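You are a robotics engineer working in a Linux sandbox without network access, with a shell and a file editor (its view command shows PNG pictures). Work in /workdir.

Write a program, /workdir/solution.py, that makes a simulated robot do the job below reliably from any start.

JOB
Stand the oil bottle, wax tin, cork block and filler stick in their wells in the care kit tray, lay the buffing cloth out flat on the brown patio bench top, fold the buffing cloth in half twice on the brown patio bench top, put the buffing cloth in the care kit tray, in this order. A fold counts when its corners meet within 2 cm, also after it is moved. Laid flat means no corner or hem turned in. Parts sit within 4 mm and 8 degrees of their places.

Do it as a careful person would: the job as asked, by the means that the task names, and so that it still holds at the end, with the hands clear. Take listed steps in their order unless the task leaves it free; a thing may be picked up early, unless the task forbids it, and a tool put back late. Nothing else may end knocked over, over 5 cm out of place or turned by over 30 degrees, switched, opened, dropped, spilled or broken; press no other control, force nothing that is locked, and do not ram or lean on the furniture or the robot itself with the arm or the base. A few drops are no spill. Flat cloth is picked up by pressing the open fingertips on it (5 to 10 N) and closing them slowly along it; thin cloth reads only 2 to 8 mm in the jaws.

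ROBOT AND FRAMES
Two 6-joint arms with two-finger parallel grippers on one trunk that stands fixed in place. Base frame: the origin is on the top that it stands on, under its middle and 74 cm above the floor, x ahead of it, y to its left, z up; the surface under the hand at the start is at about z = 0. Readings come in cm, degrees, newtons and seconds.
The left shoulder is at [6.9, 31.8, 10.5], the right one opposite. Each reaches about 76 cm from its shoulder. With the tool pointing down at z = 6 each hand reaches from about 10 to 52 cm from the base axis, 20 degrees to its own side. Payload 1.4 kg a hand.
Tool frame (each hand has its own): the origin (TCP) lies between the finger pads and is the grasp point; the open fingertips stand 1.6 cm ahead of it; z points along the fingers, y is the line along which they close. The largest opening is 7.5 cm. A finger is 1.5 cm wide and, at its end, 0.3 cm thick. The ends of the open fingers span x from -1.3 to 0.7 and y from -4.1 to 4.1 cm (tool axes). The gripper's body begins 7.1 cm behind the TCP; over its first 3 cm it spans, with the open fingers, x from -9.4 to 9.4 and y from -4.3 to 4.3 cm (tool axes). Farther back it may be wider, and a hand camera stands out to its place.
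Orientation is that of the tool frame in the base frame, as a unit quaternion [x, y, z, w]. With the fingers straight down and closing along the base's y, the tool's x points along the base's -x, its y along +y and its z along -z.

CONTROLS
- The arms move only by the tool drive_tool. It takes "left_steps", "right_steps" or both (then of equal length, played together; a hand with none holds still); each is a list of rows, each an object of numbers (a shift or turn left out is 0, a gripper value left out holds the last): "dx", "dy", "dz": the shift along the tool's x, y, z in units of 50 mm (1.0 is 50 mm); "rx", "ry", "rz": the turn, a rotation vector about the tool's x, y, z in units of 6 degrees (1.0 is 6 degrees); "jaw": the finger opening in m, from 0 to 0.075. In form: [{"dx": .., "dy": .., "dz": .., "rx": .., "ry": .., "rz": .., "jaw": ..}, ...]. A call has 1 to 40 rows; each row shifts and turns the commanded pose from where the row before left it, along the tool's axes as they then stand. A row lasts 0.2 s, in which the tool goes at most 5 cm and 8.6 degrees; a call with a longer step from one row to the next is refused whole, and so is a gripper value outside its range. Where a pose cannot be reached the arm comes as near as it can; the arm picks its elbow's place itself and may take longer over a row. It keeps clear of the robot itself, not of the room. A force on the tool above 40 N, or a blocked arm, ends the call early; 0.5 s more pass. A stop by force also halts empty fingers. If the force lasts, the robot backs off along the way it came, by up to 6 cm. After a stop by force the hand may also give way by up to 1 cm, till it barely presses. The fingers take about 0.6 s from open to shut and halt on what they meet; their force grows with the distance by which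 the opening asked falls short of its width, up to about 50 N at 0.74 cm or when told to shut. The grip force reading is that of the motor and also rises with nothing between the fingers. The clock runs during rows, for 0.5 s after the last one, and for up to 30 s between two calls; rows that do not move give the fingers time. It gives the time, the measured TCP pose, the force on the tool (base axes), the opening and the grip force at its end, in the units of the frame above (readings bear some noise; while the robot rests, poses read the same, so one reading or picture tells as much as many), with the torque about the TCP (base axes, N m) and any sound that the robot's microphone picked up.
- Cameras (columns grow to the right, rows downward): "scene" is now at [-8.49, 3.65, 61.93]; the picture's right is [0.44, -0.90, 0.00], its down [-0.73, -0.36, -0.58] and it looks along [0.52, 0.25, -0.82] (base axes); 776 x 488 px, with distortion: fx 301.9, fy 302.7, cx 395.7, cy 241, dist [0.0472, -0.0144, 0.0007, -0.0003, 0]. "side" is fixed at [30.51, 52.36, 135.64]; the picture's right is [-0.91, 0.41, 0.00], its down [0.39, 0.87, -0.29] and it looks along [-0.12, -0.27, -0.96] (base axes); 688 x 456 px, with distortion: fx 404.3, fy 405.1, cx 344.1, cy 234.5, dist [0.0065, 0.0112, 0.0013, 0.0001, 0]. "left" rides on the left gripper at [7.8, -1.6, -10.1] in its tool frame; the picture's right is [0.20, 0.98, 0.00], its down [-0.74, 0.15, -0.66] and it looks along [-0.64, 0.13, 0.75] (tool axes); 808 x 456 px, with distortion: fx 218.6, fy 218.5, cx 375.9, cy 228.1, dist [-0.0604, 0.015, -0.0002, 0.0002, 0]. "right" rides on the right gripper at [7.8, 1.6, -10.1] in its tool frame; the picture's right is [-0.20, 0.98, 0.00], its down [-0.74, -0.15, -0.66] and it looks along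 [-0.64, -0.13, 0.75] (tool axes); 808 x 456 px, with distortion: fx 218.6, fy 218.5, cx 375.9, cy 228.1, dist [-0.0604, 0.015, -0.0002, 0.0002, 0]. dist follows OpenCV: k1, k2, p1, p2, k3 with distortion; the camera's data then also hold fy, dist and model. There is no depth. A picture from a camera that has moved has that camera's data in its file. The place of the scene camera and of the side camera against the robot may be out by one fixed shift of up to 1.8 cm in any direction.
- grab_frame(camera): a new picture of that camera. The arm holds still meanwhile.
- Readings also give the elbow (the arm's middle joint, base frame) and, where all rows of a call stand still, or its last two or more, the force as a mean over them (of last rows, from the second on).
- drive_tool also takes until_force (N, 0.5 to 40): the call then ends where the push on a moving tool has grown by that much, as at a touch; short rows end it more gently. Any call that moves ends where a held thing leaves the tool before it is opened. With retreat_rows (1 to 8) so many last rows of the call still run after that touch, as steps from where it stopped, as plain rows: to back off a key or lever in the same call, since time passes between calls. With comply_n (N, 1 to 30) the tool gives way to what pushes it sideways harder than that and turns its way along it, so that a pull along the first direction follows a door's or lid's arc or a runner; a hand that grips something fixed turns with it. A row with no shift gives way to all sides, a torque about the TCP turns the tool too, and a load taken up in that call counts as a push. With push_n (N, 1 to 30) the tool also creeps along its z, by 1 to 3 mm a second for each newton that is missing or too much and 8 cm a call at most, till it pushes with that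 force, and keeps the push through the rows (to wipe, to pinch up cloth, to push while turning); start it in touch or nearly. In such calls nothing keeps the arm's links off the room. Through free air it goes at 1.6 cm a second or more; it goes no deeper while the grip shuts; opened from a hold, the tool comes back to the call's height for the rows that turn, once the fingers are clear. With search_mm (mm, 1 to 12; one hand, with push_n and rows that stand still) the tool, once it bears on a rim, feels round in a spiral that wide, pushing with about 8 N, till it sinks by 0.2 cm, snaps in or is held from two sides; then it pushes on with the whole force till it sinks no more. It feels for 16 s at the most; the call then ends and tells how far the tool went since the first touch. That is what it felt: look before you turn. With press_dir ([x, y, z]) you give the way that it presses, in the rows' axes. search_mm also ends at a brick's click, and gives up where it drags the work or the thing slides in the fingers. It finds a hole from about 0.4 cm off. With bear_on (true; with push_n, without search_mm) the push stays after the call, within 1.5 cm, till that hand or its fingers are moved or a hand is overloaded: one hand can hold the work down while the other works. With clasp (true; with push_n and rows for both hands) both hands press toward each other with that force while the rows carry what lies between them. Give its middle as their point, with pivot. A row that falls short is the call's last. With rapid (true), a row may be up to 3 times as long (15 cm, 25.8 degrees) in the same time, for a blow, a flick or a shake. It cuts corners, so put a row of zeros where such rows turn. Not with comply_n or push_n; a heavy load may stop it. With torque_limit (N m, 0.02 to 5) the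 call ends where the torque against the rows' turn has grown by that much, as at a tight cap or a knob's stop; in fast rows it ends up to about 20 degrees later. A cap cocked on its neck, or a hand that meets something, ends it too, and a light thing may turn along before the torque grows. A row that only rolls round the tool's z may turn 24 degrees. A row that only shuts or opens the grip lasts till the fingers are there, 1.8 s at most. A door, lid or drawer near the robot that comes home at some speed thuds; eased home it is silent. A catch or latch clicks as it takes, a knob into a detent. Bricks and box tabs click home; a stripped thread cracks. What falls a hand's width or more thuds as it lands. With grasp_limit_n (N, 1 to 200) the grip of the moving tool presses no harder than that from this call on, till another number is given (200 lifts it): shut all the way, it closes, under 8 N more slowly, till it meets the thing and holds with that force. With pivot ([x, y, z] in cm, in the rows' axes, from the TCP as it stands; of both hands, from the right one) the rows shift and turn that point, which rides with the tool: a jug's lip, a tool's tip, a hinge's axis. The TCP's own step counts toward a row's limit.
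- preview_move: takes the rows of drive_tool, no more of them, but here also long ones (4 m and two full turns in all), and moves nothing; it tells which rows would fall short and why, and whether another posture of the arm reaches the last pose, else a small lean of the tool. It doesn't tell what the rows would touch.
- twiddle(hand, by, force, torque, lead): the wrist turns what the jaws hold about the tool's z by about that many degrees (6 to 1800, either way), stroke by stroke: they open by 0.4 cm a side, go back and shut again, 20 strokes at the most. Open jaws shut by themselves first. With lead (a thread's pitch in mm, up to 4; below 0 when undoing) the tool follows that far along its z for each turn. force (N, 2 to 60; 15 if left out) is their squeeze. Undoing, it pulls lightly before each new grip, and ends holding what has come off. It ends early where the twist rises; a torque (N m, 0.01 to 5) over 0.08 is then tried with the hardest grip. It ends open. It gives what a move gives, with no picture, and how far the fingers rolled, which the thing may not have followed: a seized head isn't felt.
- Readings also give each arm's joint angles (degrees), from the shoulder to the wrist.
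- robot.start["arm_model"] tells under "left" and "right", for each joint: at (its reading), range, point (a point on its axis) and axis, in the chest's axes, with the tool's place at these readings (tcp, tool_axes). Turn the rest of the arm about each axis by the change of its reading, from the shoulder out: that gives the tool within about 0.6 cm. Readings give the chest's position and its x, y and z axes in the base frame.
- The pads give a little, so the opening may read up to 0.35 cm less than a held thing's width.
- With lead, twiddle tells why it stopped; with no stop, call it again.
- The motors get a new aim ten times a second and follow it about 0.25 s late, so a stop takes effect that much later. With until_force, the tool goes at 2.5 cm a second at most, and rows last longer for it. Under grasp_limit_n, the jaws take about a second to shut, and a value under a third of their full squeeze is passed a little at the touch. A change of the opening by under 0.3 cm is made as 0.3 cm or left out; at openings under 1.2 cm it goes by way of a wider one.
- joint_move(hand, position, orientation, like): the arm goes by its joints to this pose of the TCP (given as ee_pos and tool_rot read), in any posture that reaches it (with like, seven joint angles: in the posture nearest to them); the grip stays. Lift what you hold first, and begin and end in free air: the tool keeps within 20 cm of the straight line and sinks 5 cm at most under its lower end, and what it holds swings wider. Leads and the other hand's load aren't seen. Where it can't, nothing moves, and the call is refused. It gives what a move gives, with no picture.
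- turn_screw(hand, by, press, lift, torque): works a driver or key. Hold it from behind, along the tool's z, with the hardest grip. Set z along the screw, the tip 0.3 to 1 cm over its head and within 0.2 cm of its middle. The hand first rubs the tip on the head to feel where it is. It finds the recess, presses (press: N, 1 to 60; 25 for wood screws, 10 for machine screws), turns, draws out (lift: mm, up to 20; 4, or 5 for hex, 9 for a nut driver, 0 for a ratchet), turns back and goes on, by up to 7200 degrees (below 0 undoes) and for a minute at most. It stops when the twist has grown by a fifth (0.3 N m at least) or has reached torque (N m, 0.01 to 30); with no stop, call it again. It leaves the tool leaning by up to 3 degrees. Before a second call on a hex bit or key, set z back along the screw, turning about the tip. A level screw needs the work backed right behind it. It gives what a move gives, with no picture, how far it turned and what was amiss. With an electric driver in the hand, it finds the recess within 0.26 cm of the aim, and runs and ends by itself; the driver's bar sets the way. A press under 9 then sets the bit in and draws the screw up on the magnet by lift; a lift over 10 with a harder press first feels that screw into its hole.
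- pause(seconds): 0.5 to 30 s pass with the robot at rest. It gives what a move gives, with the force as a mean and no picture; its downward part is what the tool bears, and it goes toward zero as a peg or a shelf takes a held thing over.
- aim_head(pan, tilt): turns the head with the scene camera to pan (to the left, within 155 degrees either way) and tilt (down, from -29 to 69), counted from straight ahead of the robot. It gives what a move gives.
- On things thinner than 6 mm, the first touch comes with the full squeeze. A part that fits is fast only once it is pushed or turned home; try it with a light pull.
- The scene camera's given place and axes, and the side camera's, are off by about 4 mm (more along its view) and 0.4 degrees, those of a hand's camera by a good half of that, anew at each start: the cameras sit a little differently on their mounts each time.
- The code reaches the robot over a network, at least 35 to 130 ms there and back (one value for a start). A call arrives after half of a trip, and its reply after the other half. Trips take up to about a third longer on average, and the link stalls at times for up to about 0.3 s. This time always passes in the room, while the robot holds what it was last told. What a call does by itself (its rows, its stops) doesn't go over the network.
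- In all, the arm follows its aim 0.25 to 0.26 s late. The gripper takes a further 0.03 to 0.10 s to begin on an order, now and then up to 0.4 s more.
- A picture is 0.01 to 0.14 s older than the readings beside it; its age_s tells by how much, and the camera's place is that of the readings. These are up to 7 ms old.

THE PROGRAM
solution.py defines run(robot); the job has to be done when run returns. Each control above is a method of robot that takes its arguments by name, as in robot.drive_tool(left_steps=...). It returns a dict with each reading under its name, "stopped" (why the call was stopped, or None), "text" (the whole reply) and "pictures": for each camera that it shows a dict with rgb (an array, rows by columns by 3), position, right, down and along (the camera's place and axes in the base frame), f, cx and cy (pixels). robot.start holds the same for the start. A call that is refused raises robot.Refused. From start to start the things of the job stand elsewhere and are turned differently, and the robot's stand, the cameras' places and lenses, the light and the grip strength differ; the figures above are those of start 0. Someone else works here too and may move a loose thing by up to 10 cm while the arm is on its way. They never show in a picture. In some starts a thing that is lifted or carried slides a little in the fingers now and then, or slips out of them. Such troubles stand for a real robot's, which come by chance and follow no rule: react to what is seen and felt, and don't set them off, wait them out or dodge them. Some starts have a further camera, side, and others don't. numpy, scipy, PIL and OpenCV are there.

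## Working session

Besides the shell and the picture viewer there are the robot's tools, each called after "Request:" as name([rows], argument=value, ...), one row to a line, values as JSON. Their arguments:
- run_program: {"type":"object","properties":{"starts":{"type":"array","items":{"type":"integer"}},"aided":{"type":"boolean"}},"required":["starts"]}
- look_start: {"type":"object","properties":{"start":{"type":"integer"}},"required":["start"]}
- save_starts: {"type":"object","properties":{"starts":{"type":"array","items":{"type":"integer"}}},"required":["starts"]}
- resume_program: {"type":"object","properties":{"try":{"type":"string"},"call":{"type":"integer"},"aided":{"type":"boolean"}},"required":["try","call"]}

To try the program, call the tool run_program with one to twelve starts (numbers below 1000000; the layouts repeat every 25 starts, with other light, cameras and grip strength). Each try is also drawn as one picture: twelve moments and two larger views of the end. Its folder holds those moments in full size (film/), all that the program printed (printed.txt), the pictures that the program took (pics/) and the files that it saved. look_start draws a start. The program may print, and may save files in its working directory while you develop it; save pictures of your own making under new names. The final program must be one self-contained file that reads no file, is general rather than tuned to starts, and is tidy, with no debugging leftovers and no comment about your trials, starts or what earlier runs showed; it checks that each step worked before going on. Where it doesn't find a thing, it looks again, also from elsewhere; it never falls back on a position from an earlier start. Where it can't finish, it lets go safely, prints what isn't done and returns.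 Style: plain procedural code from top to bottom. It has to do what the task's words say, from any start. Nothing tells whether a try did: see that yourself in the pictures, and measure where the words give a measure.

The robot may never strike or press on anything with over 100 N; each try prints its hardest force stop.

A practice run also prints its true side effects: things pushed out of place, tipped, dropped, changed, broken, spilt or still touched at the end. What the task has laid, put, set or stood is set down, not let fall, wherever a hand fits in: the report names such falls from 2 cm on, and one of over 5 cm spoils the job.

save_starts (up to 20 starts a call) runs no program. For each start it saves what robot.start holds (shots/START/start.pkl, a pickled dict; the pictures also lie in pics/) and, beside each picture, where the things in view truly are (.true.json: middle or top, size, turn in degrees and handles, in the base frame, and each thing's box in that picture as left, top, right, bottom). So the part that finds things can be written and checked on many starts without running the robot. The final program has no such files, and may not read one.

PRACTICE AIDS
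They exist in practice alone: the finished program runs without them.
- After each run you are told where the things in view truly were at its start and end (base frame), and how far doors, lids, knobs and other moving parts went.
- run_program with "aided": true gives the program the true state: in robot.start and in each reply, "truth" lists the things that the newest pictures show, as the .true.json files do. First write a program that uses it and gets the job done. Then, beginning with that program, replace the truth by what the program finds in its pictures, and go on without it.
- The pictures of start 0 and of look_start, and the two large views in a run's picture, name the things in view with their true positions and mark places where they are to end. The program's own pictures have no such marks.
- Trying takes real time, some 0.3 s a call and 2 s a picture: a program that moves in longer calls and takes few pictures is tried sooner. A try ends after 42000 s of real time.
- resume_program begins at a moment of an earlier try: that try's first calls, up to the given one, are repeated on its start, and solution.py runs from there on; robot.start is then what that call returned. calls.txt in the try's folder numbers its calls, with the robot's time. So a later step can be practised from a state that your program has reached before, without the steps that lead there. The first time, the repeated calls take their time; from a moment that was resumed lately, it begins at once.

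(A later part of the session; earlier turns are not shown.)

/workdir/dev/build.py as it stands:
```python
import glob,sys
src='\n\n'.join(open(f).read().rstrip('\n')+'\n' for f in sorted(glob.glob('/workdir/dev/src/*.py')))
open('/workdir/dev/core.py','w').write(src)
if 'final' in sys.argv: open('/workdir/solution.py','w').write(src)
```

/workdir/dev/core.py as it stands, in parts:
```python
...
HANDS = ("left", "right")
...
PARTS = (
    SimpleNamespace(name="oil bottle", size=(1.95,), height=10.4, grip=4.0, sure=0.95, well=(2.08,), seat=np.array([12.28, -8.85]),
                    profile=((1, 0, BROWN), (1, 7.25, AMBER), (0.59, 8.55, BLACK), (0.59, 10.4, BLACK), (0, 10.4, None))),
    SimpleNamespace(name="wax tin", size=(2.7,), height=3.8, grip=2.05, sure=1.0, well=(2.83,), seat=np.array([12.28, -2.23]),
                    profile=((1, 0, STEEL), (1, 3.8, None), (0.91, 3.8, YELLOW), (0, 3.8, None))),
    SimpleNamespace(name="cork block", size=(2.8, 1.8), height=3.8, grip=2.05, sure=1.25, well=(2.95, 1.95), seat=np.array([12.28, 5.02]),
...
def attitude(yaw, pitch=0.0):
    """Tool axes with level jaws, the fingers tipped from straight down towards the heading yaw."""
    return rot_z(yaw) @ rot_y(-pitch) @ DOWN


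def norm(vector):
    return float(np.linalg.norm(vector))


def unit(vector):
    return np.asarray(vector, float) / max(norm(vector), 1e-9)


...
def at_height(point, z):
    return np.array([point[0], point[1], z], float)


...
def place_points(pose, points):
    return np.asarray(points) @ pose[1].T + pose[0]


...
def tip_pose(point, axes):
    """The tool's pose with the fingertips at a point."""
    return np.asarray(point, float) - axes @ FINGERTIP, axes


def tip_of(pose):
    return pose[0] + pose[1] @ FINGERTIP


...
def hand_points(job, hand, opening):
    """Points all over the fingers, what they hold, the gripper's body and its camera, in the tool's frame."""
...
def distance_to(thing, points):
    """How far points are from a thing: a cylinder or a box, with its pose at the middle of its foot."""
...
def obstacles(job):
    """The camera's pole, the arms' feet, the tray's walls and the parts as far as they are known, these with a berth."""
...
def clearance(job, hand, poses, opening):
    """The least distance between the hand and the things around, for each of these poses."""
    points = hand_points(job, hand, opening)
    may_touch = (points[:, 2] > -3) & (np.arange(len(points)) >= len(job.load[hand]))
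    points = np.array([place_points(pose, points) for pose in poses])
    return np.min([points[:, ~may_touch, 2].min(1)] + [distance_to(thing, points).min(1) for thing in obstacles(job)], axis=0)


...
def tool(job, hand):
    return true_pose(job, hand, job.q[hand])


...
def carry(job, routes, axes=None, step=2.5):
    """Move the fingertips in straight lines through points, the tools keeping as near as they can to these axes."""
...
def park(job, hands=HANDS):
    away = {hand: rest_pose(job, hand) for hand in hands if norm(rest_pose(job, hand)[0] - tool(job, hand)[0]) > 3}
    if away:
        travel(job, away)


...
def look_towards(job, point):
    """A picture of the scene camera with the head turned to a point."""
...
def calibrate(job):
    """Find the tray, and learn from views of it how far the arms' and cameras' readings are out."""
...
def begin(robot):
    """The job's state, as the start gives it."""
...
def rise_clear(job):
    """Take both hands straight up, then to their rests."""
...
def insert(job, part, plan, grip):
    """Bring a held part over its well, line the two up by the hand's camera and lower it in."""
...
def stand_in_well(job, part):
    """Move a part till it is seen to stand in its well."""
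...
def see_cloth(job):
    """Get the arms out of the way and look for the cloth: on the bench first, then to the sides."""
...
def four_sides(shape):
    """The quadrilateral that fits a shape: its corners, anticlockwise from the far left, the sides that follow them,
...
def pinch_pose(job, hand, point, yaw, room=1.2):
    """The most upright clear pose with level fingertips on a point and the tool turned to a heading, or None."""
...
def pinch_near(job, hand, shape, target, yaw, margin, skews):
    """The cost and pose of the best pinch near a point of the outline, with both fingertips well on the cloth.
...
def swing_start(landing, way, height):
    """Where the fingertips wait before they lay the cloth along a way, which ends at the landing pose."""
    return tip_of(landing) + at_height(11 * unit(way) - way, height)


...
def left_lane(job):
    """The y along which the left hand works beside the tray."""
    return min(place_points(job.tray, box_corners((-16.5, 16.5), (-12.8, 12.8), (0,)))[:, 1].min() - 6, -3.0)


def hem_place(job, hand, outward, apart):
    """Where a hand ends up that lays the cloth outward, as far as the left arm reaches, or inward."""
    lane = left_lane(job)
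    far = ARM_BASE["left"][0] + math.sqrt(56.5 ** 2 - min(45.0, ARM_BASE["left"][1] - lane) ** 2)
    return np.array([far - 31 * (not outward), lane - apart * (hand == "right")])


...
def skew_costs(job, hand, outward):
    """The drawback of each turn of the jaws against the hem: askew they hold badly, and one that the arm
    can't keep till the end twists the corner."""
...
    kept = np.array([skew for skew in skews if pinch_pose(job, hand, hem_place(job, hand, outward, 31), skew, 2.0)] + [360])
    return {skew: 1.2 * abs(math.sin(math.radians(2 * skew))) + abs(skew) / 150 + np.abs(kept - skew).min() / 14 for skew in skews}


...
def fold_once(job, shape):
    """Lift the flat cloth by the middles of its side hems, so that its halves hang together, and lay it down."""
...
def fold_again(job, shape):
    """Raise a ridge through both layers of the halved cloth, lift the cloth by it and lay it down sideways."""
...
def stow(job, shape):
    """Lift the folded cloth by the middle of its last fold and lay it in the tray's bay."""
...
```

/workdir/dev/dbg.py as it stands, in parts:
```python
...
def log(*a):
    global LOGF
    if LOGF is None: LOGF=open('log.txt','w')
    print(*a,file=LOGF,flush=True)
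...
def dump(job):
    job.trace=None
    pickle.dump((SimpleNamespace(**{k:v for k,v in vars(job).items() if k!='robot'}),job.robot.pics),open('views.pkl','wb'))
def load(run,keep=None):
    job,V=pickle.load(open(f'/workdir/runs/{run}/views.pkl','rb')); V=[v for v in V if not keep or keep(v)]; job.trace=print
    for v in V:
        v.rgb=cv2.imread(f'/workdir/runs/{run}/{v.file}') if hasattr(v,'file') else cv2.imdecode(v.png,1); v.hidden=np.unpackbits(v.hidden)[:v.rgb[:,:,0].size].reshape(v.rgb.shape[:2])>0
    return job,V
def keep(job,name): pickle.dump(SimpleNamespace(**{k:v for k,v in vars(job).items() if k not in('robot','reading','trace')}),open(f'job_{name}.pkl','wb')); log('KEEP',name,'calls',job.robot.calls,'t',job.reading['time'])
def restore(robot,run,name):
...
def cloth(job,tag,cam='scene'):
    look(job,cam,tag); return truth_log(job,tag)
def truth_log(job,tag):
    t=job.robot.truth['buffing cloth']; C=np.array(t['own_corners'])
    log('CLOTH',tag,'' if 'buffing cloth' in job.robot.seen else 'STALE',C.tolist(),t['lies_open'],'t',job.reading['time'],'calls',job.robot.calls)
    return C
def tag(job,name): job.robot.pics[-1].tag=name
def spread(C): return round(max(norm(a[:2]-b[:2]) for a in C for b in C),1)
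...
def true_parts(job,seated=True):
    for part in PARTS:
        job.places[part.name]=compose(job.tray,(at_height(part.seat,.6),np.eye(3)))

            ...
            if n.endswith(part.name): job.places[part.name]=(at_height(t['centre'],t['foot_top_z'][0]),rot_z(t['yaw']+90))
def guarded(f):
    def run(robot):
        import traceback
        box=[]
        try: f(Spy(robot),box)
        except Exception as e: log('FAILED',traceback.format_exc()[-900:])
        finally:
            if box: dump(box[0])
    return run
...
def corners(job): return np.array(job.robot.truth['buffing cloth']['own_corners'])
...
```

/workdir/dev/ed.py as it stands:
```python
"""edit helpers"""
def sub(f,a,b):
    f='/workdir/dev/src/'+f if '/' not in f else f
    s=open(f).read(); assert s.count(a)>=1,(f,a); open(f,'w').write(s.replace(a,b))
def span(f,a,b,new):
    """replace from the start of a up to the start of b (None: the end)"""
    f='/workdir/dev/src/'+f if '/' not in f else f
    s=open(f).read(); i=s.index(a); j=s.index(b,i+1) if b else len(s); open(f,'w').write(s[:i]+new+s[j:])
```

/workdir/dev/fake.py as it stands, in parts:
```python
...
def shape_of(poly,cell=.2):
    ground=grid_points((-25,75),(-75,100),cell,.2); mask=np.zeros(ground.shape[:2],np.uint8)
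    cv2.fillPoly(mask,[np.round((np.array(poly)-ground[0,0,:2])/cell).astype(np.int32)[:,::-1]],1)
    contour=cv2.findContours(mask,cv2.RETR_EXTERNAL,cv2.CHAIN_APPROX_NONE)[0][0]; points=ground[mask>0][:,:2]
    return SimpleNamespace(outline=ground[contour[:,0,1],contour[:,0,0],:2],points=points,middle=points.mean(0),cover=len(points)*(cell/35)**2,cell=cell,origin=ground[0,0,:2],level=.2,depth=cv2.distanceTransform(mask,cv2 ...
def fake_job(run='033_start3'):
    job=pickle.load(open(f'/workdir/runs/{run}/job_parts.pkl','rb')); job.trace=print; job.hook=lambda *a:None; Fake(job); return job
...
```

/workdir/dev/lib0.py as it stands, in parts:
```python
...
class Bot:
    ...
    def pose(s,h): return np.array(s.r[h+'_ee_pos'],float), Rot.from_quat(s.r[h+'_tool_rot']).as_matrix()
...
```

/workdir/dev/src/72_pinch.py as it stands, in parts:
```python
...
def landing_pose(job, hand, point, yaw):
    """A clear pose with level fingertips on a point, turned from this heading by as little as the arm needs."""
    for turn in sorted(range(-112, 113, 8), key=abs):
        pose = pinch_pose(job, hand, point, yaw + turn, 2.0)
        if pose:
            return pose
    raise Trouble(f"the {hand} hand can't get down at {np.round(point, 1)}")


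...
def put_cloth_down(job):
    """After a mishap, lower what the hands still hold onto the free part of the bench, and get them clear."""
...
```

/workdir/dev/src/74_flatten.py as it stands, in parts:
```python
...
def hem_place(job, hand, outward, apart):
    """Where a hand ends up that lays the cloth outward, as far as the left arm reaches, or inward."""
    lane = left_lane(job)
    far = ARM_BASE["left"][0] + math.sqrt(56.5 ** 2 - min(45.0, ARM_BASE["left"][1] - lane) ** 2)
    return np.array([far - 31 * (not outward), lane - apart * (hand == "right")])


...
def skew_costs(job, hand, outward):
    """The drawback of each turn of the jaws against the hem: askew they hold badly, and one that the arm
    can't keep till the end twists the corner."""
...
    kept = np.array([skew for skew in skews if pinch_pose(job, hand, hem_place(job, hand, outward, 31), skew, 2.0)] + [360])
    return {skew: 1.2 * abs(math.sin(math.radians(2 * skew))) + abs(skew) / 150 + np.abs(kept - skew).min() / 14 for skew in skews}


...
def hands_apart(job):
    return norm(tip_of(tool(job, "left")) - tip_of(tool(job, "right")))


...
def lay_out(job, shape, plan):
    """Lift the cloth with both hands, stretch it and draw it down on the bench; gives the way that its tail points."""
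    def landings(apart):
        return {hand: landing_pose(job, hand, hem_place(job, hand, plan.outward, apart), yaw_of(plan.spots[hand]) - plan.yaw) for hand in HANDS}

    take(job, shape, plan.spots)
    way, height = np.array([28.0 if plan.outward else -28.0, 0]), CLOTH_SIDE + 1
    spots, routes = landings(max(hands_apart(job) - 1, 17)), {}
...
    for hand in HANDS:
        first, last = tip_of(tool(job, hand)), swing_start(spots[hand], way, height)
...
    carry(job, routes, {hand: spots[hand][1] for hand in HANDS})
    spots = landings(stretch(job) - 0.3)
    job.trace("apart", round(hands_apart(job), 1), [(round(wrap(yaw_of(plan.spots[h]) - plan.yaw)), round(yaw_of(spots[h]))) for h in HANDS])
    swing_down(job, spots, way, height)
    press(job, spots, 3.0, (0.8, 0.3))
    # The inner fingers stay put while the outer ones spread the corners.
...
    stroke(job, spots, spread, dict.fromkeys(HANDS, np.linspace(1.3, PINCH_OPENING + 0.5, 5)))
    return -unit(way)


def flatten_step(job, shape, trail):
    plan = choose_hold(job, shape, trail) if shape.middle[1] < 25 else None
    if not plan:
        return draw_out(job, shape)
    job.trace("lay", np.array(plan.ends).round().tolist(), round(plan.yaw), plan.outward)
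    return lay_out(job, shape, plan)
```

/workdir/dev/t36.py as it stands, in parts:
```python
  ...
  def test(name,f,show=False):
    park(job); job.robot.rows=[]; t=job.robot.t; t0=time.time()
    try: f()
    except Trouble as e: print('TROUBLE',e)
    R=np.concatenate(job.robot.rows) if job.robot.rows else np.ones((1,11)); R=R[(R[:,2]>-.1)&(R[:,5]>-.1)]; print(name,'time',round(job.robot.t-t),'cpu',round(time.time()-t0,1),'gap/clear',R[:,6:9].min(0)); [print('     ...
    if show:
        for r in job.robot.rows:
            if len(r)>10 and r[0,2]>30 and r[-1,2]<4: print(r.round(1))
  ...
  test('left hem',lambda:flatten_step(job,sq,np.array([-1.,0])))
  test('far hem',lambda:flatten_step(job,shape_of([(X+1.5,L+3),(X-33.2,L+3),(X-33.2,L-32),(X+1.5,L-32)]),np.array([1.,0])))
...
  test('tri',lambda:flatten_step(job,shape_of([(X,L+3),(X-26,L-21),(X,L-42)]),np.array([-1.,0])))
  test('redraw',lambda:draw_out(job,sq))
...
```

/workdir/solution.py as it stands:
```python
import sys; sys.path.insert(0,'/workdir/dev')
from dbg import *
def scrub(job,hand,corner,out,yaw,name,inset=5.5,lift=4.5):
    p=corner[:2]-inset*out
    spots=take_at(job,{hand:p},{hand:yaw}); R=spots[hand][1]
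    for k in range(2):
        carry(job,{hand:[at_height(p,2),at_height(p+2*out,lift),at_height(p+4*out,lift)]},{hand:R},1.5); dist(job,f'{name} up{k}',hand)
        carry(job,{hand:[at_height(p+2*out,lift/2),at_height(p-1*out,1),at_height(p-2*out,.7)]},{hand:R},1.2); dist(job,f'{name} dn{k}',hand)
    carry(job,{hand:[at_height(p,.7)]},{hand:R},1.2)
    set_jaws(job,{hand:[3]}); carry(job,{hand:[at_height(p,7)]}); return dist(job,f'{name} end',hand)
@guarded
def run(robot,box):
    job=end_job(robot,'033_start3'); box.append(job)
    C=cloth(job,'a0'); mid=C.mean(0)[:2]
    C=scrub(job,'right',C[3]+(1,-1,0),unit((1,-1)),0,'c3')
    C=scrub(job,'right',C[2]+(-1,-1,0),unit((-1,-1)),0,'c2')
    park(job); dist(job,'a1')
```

```bash
cd /workdir/dev && python3 - <<'E'
from ed import *
sub('74_flatten.py','skews = np.arange(-105, 106, 15)','skews = np.arange(-105 if hand == "left" else -45, 106, 15)')
sub('74_flatten.py','''    spots, routes = landings(max(hands_apart(job) - 1, 17)), {}
    for hand in HANDS:
        first, last = tip_of(tool(job, hand)), swing_start(spots[hand], way, height)
        routes[hand] = [at_height(first, 8), at_height((first + last) / 2, 24), last]
''','''    spots, routes = landings(max(hands_apart(job) - 1, 17)), {}
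    carry(job, {hand: [at_height(tip_of(tool(job, hand)), 13)] for hand in HANDS})
    for hand in HANDS:
        first, last = tip_of(tool(job, hand)), swing_start(spots[hand], way, height)
        routes[hand] = [at_height((first + last) / 2, 27), last]
''')
sub('74_flatten.py','''    spread = {hand: spots[hand][1][:2, 1] * 2 * np.clip(spots[hand][1][:2, 1] @ (np.sign(way[0]), side), -1, 1) for hand, side in zip(HANDS, (1, -1))}
''','''    spread = {hand: spots[hand][1][:2, 1] * np.clip(spots[hand][1][:2, 1] @ (2 * np.sign(way[0]), side), -2.4, 2.4)
              for hand, side in zip(HANDS, (1.2, -2.4))}
''')
sub('74_flatten.py','far - 30 * (not outward)','far - 31 * (not outward)')
f='/workdir/dev/t36.py'
sub(f,"[(X+2.8,L+3),(X-32.2,L+3),(X-32.2,L-32),(X+2.8,L-32)]","[(X+1.5,L+3),(X-33.2,L+3),(X-33.2,L-32),(X+1.5,L-32)]")
sub(f,"  test('tri'","  test('narrow',lambda:flatten_step(job,shape_of([(X,L+3),(X-34,L+3),(X-34,L-22),(X,L-22)]),np.array([-1.,0])))\n  test('narrow in',lambda:flatten_step(job,shape_of([(X+1.5,L+3),(X-33,L+3),(X-33,L-22),(X+1.5,L-22)]),np.array([1.,0])))\n  test('kite',lambda:flatten_step(job,shape_of([(X-3,L-1),(X-17,L+1),(18,-18),(21,-24),(X-8,L-15)]),unit([29,18])))\n  test('tri'")
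E
python3 build.py; python3 t36.py 2>&1 | grep -v "^  pinch\|^  press\|^fold\|^stow\|^redraw\|^fetch"
```

```text
(32.5, 22) [32.5 22.   0. ] -3.0
hold 32.0
lay [[18.0, 0.0], [18.0, -35.0]] 0 False
apart 28.4 [(0, 0), (0, 0)]
left hem time 24 cpu 0.6 gap/clear [15.09  4.52  1.88]
hold 32.2
lay [[54.0, 0.0], [54.0, -35.0]] 0 True
apart 29.1 [(0, 0), (0, 0)]
far hem time 25 cpu 0.6 gap/clear [15.92  2.77  4.67]
hold 30.3
lay [[19.0, 0.0], [53.0, 0.0]] 90 True
apart 26.2 [(-30, -30), (0, 0)]
narrow time 26 cpu 0.5 gap/clear [5.94 3.78 4.  ]
hold 30.4
lay [[20.0, 0.0], [54.0, 0.0]] 90 True
apart 26.4 [(-30, -30), (0, 0)]
narrow in time 26 cpu 0.5 gap/clear [6.53 3.72 3.55]
hold 18.2
lay [[50.0, -4.0], [18.0, -18.0]] -67 False
apart 27.2 [(0, 0), (0, 0)]
kite time 25 cpu 0.5 gap/clear [13.81  3.14  2.06]
hold 30.2
lay [[53.0, 0.0], [27.0, -24.0]] -47 False
apart 26.9 [(0, 0), (0, 0)]
tri time 25 cpu 0.5 gap/clear [13.57  2.76  2.06]
(32.5, 17) [32.5 17.   0. ] -3.0
hold 32.0
lay [[18.0, 0.0], [18.0, -35.0]] 0 False
apart 28.4 [(0, 0), (0, 0)]
left hem time 24 cpu 0.7 gap/clear [15.09  2.47  1.88]
hold 32.2
lay [[54.0, 0.0], [54.0, -35.0]] 0 True
apart 29.1 [(0, 0), (0, 0)]
far hem time 25 cpu 0.6 gap/clear [15.92  1.99  4.67]
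hold 29.3
lay [[19.0, 0.0], [53.0, 0.0]] 90 True
apart 26.2 [(-30, -14), (0, 0)]
narrow time 26 cpu 0.6 gap/clear [5.94 0.97 1.93]
    tight [ 51.3  -0.9   0.1  51.5 -31.3   0.8  17.6   1.    5.3  25.    6.7]
hold 29.4
lay [[20.0, 0.0], [54.0, 0.0]] 90 True
apart 26.4 [(-30, -14), (0, 0)]
narrow in time 26 cpu 0.6 gap/clear [6.53 0.97 3.55]
    tight [ 51.3  -0.9   0.1  51.5 -31.6   0.8  17.9   1.    5.3  25.    6.7]
hold 18.2
lay [[50.0, -4.0], [18.0, -18.0]] -67 False
apart 27.2 [(0, 0), (0, 0)]
kite time 26 cpu 0.6 gap/clear [13.81  1.52  2.06]
hold 29.5
lay [[53.0, 0.0], [27.0, -24.0]] -47 False
apart 26.9 [(15, 15), (0, 0)]
tri time 25 cpu 0.5 gap/clear [13.89  1.2   2.06]
    tight [ 20.5  -1.1  -0.   21.4 -32.1   0.2  19.1   1.2   3.    1.1  10.9]
(32.5, 12) [32.5 12.   0. ] -6.800000000000001
hold 31.6
lay [[15.0, -4.0], [15.0, -39.0]] 0 False
apart 28.7 [(0, 0), (0, 0)]
left hem time 25 cpu 0.9 gap/clear [14.74  1.24  1.43]
    tight [ 18.   -5.3  -0.1  18.7 -37.7  -0.   19.    1.2   2.7   1.   22. ]
    tight [ 19.3  -6.8   6.9  19.4 -35.3   6.4  16.5   5.2   1.4   9.9  12.1]
hold 25.3
lay [[51.0, -4.0], [17.0, -4.0]] -90 False
apart 29.0 [(90, 42), (90, 90)]
far hem time 27 cpu 1.3 gap/clear [ 2.33  0.84 -0.11]
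    tight [ 16.2  -5.   -0.   15.6 -35.2   0.3  11.1   0.8  -0.1  19.6   1. ]
    tight [ 16.2  -5.    5.4  15.5 -35.2   5.8  10.9   2.8  -0.1  19.6   1. ]
hold 28.6
lay [[16.0, -29.0], [50.0, -29.0]] 90 False
apart 26.3 [(-45, -45), (0, 0)]
narrow time 29 cpu 0.8 gap/clear [-0.59  2.    1.36]
    tight [ 20.  -22.9  15.   45.1 -27.7  15.   -0.6  10.2  19.4  30.9   8.6]
    tight [ 19.6  -6.7   6.9  19.4 -32.9   6.3  11.6   4.2   1.4  10.8  11.4]
hold 28.9
lay [[17.0, -29.0], [51.0, -29.0]] 90 False
apart 26.7 [(-45, -45), (0, 0)]
narrow in time 28 cpu 0.7 gap/clear [-0.88  1.55  1.32]
    tight [ 20.2 -23.7  13.7  47.  -27.4  13.7  -0.9  10.   18.1  33.2   7.7]
    tight [ 19.6  -6.7   6.9  19.4 -33.3   6.3  12.    4.2   1.3  10.8  11.5]
hold 14.7
lay [[47.0, -8.0], [18.0, -18.0]] -71 False
apart 22.9 [(0, 0), (0, 0)]
kite time 26 cpu 0.6 gap/clear [10.18  1.24  1.37]
    tight [ 18.   -5.3  -0.1  18.7 -31.9  -0.   13.9   1.2   2.7   1.   21.9]
    tight [ 19.4  -6.8   6.9  19.4 -29.5   6.3  11.6   5.2   1.4  10.   10.8]
hold 28.6
lay [[50.0, -4.0], [24.0, -28.0]] -47 False
apart 27.1 [(30, 30), (0, 0)]
tri time 26 cpu 0.6 gap/clear [13.1   0.49  1.31]
    tight [ 16.7  -4.8  -0.   18.7 -36.1  -0.   16.5   0.5   2.7  19.9  21.9]
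    tight [ 19.6  -6.7   6.9  19.4 -33.7   6.4  14.9   6.1   1.3  23.8  11.5]
(27.5, 12) [27.5 12.   0. ] -6.800000000000001
hold 31.6
lay [[15.0, -4.0], [15.0, -39.0]] 0 False
apart 28.7 [(0, 0), (0, 0)]
left hem time 25 cpu 0.9 gap/clear [14.74  1.24  1.43]
    tight [ 18.   -5.3  -0.1  18.7 -37.7  -0.   19.    1.2   2.7   1.   22. ]
    tight [ 19.3  -6.8   6.9  19.4 -35.3   6.4  16.5   5.2   1.4   9.9  12.1]
hold 26.1
lay [[51.0, -4.0], [17.0, -4.0]] -90 False
apart 28.5 [(75, 43), (90, 90)]
far hem time 27 cpu 0.9 gap/clear [ 3.78  0.74 -0.1 ]
    tight [ 16.2  -5.   -0.   15.6 -34.8   0.3  10.6   0.7  -0.1  19.2   1. ]
    tight [ 16.2  -5.    5.4  15.5 -34.8   5.8  10.4   2.7  -0.1  19.2   1. ]
hold 28.6
lay [[16.0, -29.0], [50.0, -29.0]] 90 False
apart 26.3 [(-45, -45), (0, 0)]
narrow time 29 cpu 0.7 gap/clear [-0.59  2.    1.36]
    tight [ 20.  -22.9  15.   45.1 -27.7  15.   -0.6  10.2  19.4  30.9   8.6]
    tight [ 19.6  -6.7   6.9  19.4 -32.9   6.3  11.6   4.2   1.4  10.8  11.4]
hold 28.9
lay [[17.0, -29.0], [51.0, -29.0]] 90 False
apart 26.7 [(-45, -45), (0, 0)]
narrow in time 28 cpu 0.7 gap/clear [-0.88  1.55  1.32]
    tight [ 20.2 -23.7  13.7  47.  -27.4  13.7  -0.9  10.   18.1  33.2   7.7]
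    tight [ 19.6  -6.7   6.9  19.4 -33.3   6.3  12.    4.2   1.3  10.8  11.5]
hold 14.2
lay [[47.0, -8.0], [18.0, -18.0]] -71 False
apart 23.0 [(15, 15), (0, 0)]
kite time 26 cpu 0.6 gap/clear [10.02  0.58  1.37]
    tight [ 17.3  -4.8  -0.1  18.7 -32.   -0.   15.5   0.6   2.7  15.8  21.9]
    tight [ 19.7  -6.7   6.9  19.4 -29.5   6.3  12.4   5.8   1.4  21.8  10.8]
hold 28.6
lay [[50.0, -4.0], [24.0, -28.0]] -47 False
apart 27.1 [(30, 30), (0, 0)]
tri time 26 cpu 0.6 gap/clear [13.1   0.49  1.31]
    tight [ 16.7  -4.8  -0.   18.7 -36.1  -0.   16.5   0.5   2.7  19.9  21.9]
    tight [ 19.6  -6.7   6.9  19.4 -33.7   6.4  14.9   6.1   1.3  23.8  11.5]
```

```bash
cd /workdir/dev && cat > t37.py <<'E'
from fake import *
for run in ('033_start3','033_start1','033_start13','033_start5','033_start20','033_start21'):
  job=fake_job(run); job.tray=(at_height((32.5,12),0),np.eye(3)); true_parts(job); print(job.errors['left'][:9])
  for yaw in (0,-15,-30):
    print(yaw,[(x,None if p is None else round(math.degrees(math.acos(-p[1][2,2])))) for x in range(47,55) for p in [pinch_pose(job,'left',np.array([x,-7.1]),yaw)]])
job=fake_job()
for pitch in (28,32,36,40,44,48):
    print(pitch,clearance(job,'left',[tip_pose((50,-20,0),attitude(0,pitch))],5))
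E
python3 t37.py; cd /workdir; python3 - <<'E'
import json,glob,collections
c=collections.Counter()
for s in range(25):
    t=json.load(open(glob.glob(f'shots/{s}/pics/*scene.true.json')[0]))
    t=t if isinstance(t,list) else t.get('things',t)
    for x in t:
        if 'tray' in x['name'] and 'well' not in x['name']: c[tuple(round(v) for v in x.get('centre',x.get('middle'))[:2])]+=1; break
print(c)
E
```

```text
[ 0.23  0.29 -2.64  2.91 -1.56  8.1   0.16  0.94 -1.11]
0 [(47, 32), (48, 32), (49, 36), (50, 36), (51, 40), (52, 40), (53, None), (54, None)]
-15 [(47, 28), (48, 28), (49, 32), (50, 32), (51, 36), (52, None), (53, None), (54, None)]
-30 [(47, None), (48, None), (49, None), (50, None), (51, None), (52, None), (53, None), (54, None)]
[ 0.45  0.57 -3.79  0.5  -0.18 -0.49 -1.25 -0.27 -1.3 ]
0 [(47, 32), (48, 32), (49, 36), (50, 36), (51, 40), (52, 40), (53, None), (54, None)]
-15 [(47, 28), (48, 32), (49, 32), (50, 32), (51, 36), (52, None), (53, None), (54, None)]
-30 [(47, None), (48, None), (49, None), (50, None), (51, None), (52, None), (53, None), (54, None)]
[ 0.34  0.04 -0.18  2.62  0.79  2.19  1.02 -0.26 -0.49]
0 [(47, 28), (48, 28), (49, 32), (50, 32), (51, 36), (52, 36), (53, 40), (54, 40)]
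-15 [(47, 24), (48, 28), (49, 28), (50, 28), (51, 36), (52, None), (53, None), (54, None)]
-30 [(47, None), (48, None), (49, None), (50, None), (51, None), (52, None), (53, None), (54, None)]
[ 1.28 -0.06 -1.44  3.04  0.1  -3.94  0.73 -1.08 -0.85]
0 [(47, 28), (48, 28), (49, 32), (50, 32), (51, 32), (52, 36), (53, 36), (54, 40)]
-15 [(47, 24), (48, 24), (49, 28), (50, 28), (51, 36), (52, None), (53, 32), (54, None)]
-30 [(47, None), (48, None), (49, 24), (50, None), (51, None), (52, None), (53, None), (54, None)]
[ 0.35 -0.02 -0.06  2.46  0.28  3.45  0.99 -0.02 -0.35]
0 [(47, 28), (48, 28), (49, 32), (50, 32), (51, 36), (52, 36), (53, 40), (54, 40)]
-15 [(47, 24), (48, 28), (49, 28), (50, 28), (51, 36), (52, None), (53, None), (54, None)]
-30 [(47, None), (48, None), (49, None), (50, None), (51, None), (52, None), (53, None), (54, None)]
[ 1.06  0.06 -1.59 -0.26  0.02 -0.86 -0.72 -0.72 -0.67]
0 [(47, 28), (48, 32), (49, 32), (50, 36), (51, 36), (52, 40), (53, 40), (54, None)]
-15 [(47, 28), (48, 28), (49, 28), (50, 32), (51, 36), (52, None), (53, None), (54, None)]
-30 [(47, None), (48, None), (49, None), (50, None), (51, None), (52, None), (53, None), (54, None)]
28 [3.58]
32 [3.35]
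36 [2.56]
40 [1.62]
44 [0.66]
48 [-0.29]Traceback (most recent call last):
  File "<stdin>", line 7, in <module>
TypeError: 'NoneType' object is not subscriptable
```

```bash
cd /workdir/dev && cat > t37.py <<'E'
from fake import *
job=fake_job(); job.tray=(at_height((32.5,12),0),np.eye(3)); true_parts(job); L=left_lane(job); X=hem_place(job,'left',True,0)[0]+1.1
sk={key: skew_costs(job, *key) for key in itertools.product(HANDS, (True, False))}
for k,v in sk.items(): print(k,{int(a):round(float(b),1) for a,b in v.items()})
sh=shape_of([(X+1.5,L+3),(X-33.2,L+3),(X-33.2,L-32),(X+1.5,L-32)])
for h,e in zip(HANDS,((X+1.5,L+3),(X+1.5,L-32))): print(pinch_near(job,h,sh,np.array(e),0,1.2,sk[h,True]))
p=tip_pose((48.9,-6.8,0),attitude(0,36)); P=place_points(p,hand_points(job,'left',5))
for t in obstacles(job): d=distance_to(t,P); print(t.pose[0],t.size,d.min().round(1),P[d.argmin()])
E
python3 t37.py; cd /workdir; python3 - <<'E'
import json,glob,collections
t=json.load(open(glob.glob(f'shots/0/pics/*scene.true.json')[0]))
print(str(t)[:1500])
E
```

```text
('left', True) {-105: 34.5, -90: 32.7, -75: 32.2, -60: 31.4, -45: 30.4, -30: 29.1, -15: 27.5, 0: 25.7, 15: 25.3, 30: 24.8, 45: 24.0, 60: 22.9, 75: 21.5, 90: 19.9, 105: 19.5}
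('left', False) {-105: 1.3, -90: 0.6, -75: 1.1, -60: 1.4, -45: 1.5, -30: 1.2, -15: 0.7, 0: 0.0, 15: 0.7, 30: 1.2, 45: 2.6, 60: 3.6, 75: 4.3, 90: 4.9, 105: 6.7}
('right', True) {-45: 1.5, -30: 1.2, -15: 0.7, 0: 0.0, 15: 0.7, 30: 1.2, 45: 1.5, 60: 1.4, 75: 1.1, 90: 0.6, 105: 1.3}
('right', False) {-45: 1.5, -30: 1.2, -15: 0.7, 0: 0.0, 15: 0.7, 30: 1.2, 45: 1.5, 60: 1.4, 75: 1.1, 90: 0.6, 105: 2.4}
(np.float64(30.112750066379387), (array([49.34, -7.  ,  1.35]), array([[-0.81,  0.  ,  0.59],
       [ 0.  ,  1.  ,  0.  ],
       [-0.59,  0.  , -0.81]])))
(np.float64(3.455729072669291), (array([ 50.19, -35.6 ,   1.6 ]), array([[-1.  ,  0.  ,  0.07],
       [ 0.  ,  1.  ,  0.  ],
       [-0.07,  0.  , -1.  ]])))
[0. 0. 0.] (5.0,) 29.1 [33.44 -6.81  5.31]
[ 6. 30.  0.] (5.0,) 40.9 [37.52 -3.3  17.19]
[  6. -30.   0.] (5.0,) 28.8 [ 33.44 -10.21   5.31]
[16.31 12.    0.  ] (0.31, 12.8) 17.9 [33.44 -6.81  5.31]
[40.77 12.    0.  ] (0.26, 12.8) 3.0 [42.7  -2.2   5.63]
[48.69 12.    0.  ] (0.31, 12.8) 2.5 [47.82 -3.2   3.56]
[32.5  -0.49  0.  ] (16.5, 0.31) 1.9 [44.36 -2.7   3.94]
[32.5  24.49  0.  ] (16.5, 0.31) 26.3 [42.9  -2.    6.39]
[44.78  3.15  0.6 ] [2.35] 2.8 [44.33 -2.    7.43]
[44.78  9.77  0.6 ] [3.1] 8.9 [42.9  -2.    6.39]
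[44.78 17.02  0.6 ] [3.2 2.2] 16.9 [42.9  -2.    6.39]
[44.78 21.84  0.6 ] [1.3] 22.5 [44.33 -2.    7.43]
{'time_s': 0.0, 'things': [{'name': 'worktop oil bottle', 'centre': [53.2, 29.5, 5.2], 'size': [3.9, 3.9, 10.4], 'yaw': -67.0, 'tilt': 0, 'foot_top_z': [0.0, 10.4], 'box': [400, 151, 415, 186]}, {'name': 'wax tin', 'centre': [45.4, -4.7, 1.9], 'size': [5.4, 5.4, 3.8], 'yaw': -56.0, 'tilt': 0, 'foot_top_z': [0.0, 3.8], 'box': [508, 226, 536, 252]}, {'name': 'cork block', 'centre': [54.7, 11.2, 1.9], 'size': [3.6, 5.6, 3.8], 'yaw': -75.0, 'tilt': 0, 'foot_top_z': [0.0, 3.8], 'box': [462, 182, 479, 207]}, {'name': 'filler stick', 'centre': [42.1, 34.7, 3.4], 'size': [1.8, 1.8, 6.8], 'yaw': 131.0, 'tilt': 0, 'foot_top_z': [0.0, 6.8], 'box': [369, 182, 377, 204]}, {'name': 'buffing cloth', 'centre': [10.1, 65.9, 2.1], 'corners': [[22.6, 69.8, 0.1], [19.0, 75.7, 0.8], [-2.6, 70.9, 0.1], [4.7, 54.9, 2.5]], 'top_z': 7.3, 'own_corners': [[22.6, 69.8, 0.1], [10.0, 71.5, 0.1], [-2.6, 70.9, 0.1], [6.6, 54.9, 0.1]], 'lies_open': 0.23, 'box': [139, 204, 233, 297]}, {'name': 'brown patio bench top', 'top': [27.0, -15.0, 0.0], 'size': [118.0, 68.0], 'yaw': -90.0}, {'name': 'care kit tray', 'top': [28.6, 17.0, 0.6], 'size': [24.0, 23.6], 'yaw': -90.0}]}
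```

```bash
cd /workdir/dev && python3 - <<'E'
from ed import *
sub('72_pinch.py','yaw + turn, 2.0)','yaw + turn, 1.5)')
sub('74_flatten.py','skew, 2.0)','skew, 1.5)')
sub('/workdir/dev/dbg.py',"def guarded(f):","""def state(job,name):
    shape=see_cloth(job); t=job.robot.truth['buffing cloth']['lies_open']; tag(job,f'{name} {t} {shape.cover:.2f}'); C=truth_log(job,name)
    if shape.cover>.7 or name[0]!='s':
        q=four_sides(shape); log('  quad',q.corners.round(1).tolist(),'sides',q.sides.round(1),'gaps',q.gaps.round(1)); shape.quad=q
    if name[0]!='s':
        D=np.linalg.norm(C[:,None]-C,axis=-1); log('  pairs',np.sort(D[np.triu_indices(4,1)]).round(1))
    return shape,t
def guarded(f):""")
E
python3 build.py; python3 t36.py 2>&1 | grep -v "^  pinch\|^  press\|^fold\|^stow\|^redraw\|^fetch" | tail -28
cat > /workdir/solution.py <<'E'
import sys; sys.path.insert(0,'/workdir/dev')
from dbg import *
@guarded
def run(robot,box):
    job=begin(robot); box.append(job); job.trace=log
    job.hook=lambda name:cloth(job,'h '+name)
    rise_clear(job); calibrate(job)
    for k,part in enumerate(PARTS):
        stand_in_well(job,part); log('DONE',part.name,job.reading['time'],robot.calls)
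    keep(job,'parts'); trail=np.zeros(2)
    for k in range(9):
        try:
            shape,t=state(job,f's{k}')
            if t>.9 and shape.quad.gaps.max()<1.3: break
            if k==8: return
            trail=flatten_step(job,shape,trail)
        except Trouble as e:
            log('TROUBLE',e); put_cloth_down(job); trail=np.zeros(2)
    keep(job,'flat'); fold_once(job,shape); shape,t=state(job,'f1')
    keep(job,'half'); fold_again(job,shape); shape,t=state(job,'f2')
    keep(job,'quarter'); stow(job,shape); park(job); look_towards(job,(30,10)); tag(job,'f3'); C=truth_log(job,'f3'); log('  spread',spread(C))
E
python3 - <<'E'
from ed import *
sub('/workdir/dev/dbg.py',"job.trace=None","job.trace=job.hook=None")
sub('/workdir/dev/dbg.py',"('robot','reading','trace')","('robot','reading','trace','hook')")
E
```

```text
lay [[51.0, -4.0], [51.0, -39.0]] 0 True
apart 29.1 [(0, 0), (0, 0)]
far hem time 26 cpu 0.8 gap/clear [14.79  0.24  4.79]
    tight [ 21.   -7.   32.6  21.5 -35.7  33.2  14.8   0.2  14.2  58.7  53.2]
hold 28.6
lay [[16.0, -29.0], [50.0, -29.0]] 90 False
apart 26.3 [(-45, -45), (0, 0)]
narrow time 29 cpu 0.8 gap/clear [-0.59  2.    1.36]
    tight [ 20.  -22.9  15.   45.1 -27.7  15.   -0.6  10.2  19.4  30.9   8.6]
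    tight [ 19.6  -6.7   6.9  19.4 -32.9   6.3  11.6   4.2   1.4  10.8  11.4]
hold 28.9
lay [[17.0, -29.0], [51.0, -29.0]] 90 False
apart 26.7 [(-45, -45), (0, 0)]
narrow in time 28 cpu 0.8 gap/clear [-0.88  1.55  1.32]
    tight [ 20.2 -23.7  13.7  47.  -27.4  13.7  -0.9  10.   18.1  33.2   7.7]
    tight [ 19.6  -6.7   6.9  19.4 -33.3   6.3  12.    4.2   1.3  10.8  11.5]
hold 14.2
lay [[47.0, -8.0], [18.0, -18.0]] -71 False
apart 23.0 [(15, 15), (0, 0)]
kite time 26 cpu 0.7 gap/clear [10.02 -0.04  1.37]
    tight [ 17.5  -4.8  -0.1  18.7 -32.   -0.   15.7  -0.    2.7   1.2  21.9]
    tight [ 19.4  -6.8   6.9  19.4 -29.5   6.3  12.7   6.1   1.4   9.5  10.8]
hold 28.6
lay [[50.0, -4.0], [24.0, -28.0]] -47 False
apart 27.1 [(30, 30), (0, 0)]
tri time 26 cpu 0.7 gap/clear [13.1   0.17  1.31]
    tight [ 16.8  -4.7  -0.   18.7 -36.1  -0.   18.2   0.2   2.7  12.3  21.9]
    tight [ 19.7  -6.7   6.9  19.4 -33.7   6.4  15.1   6.    1.3  16.5  11.5]
```

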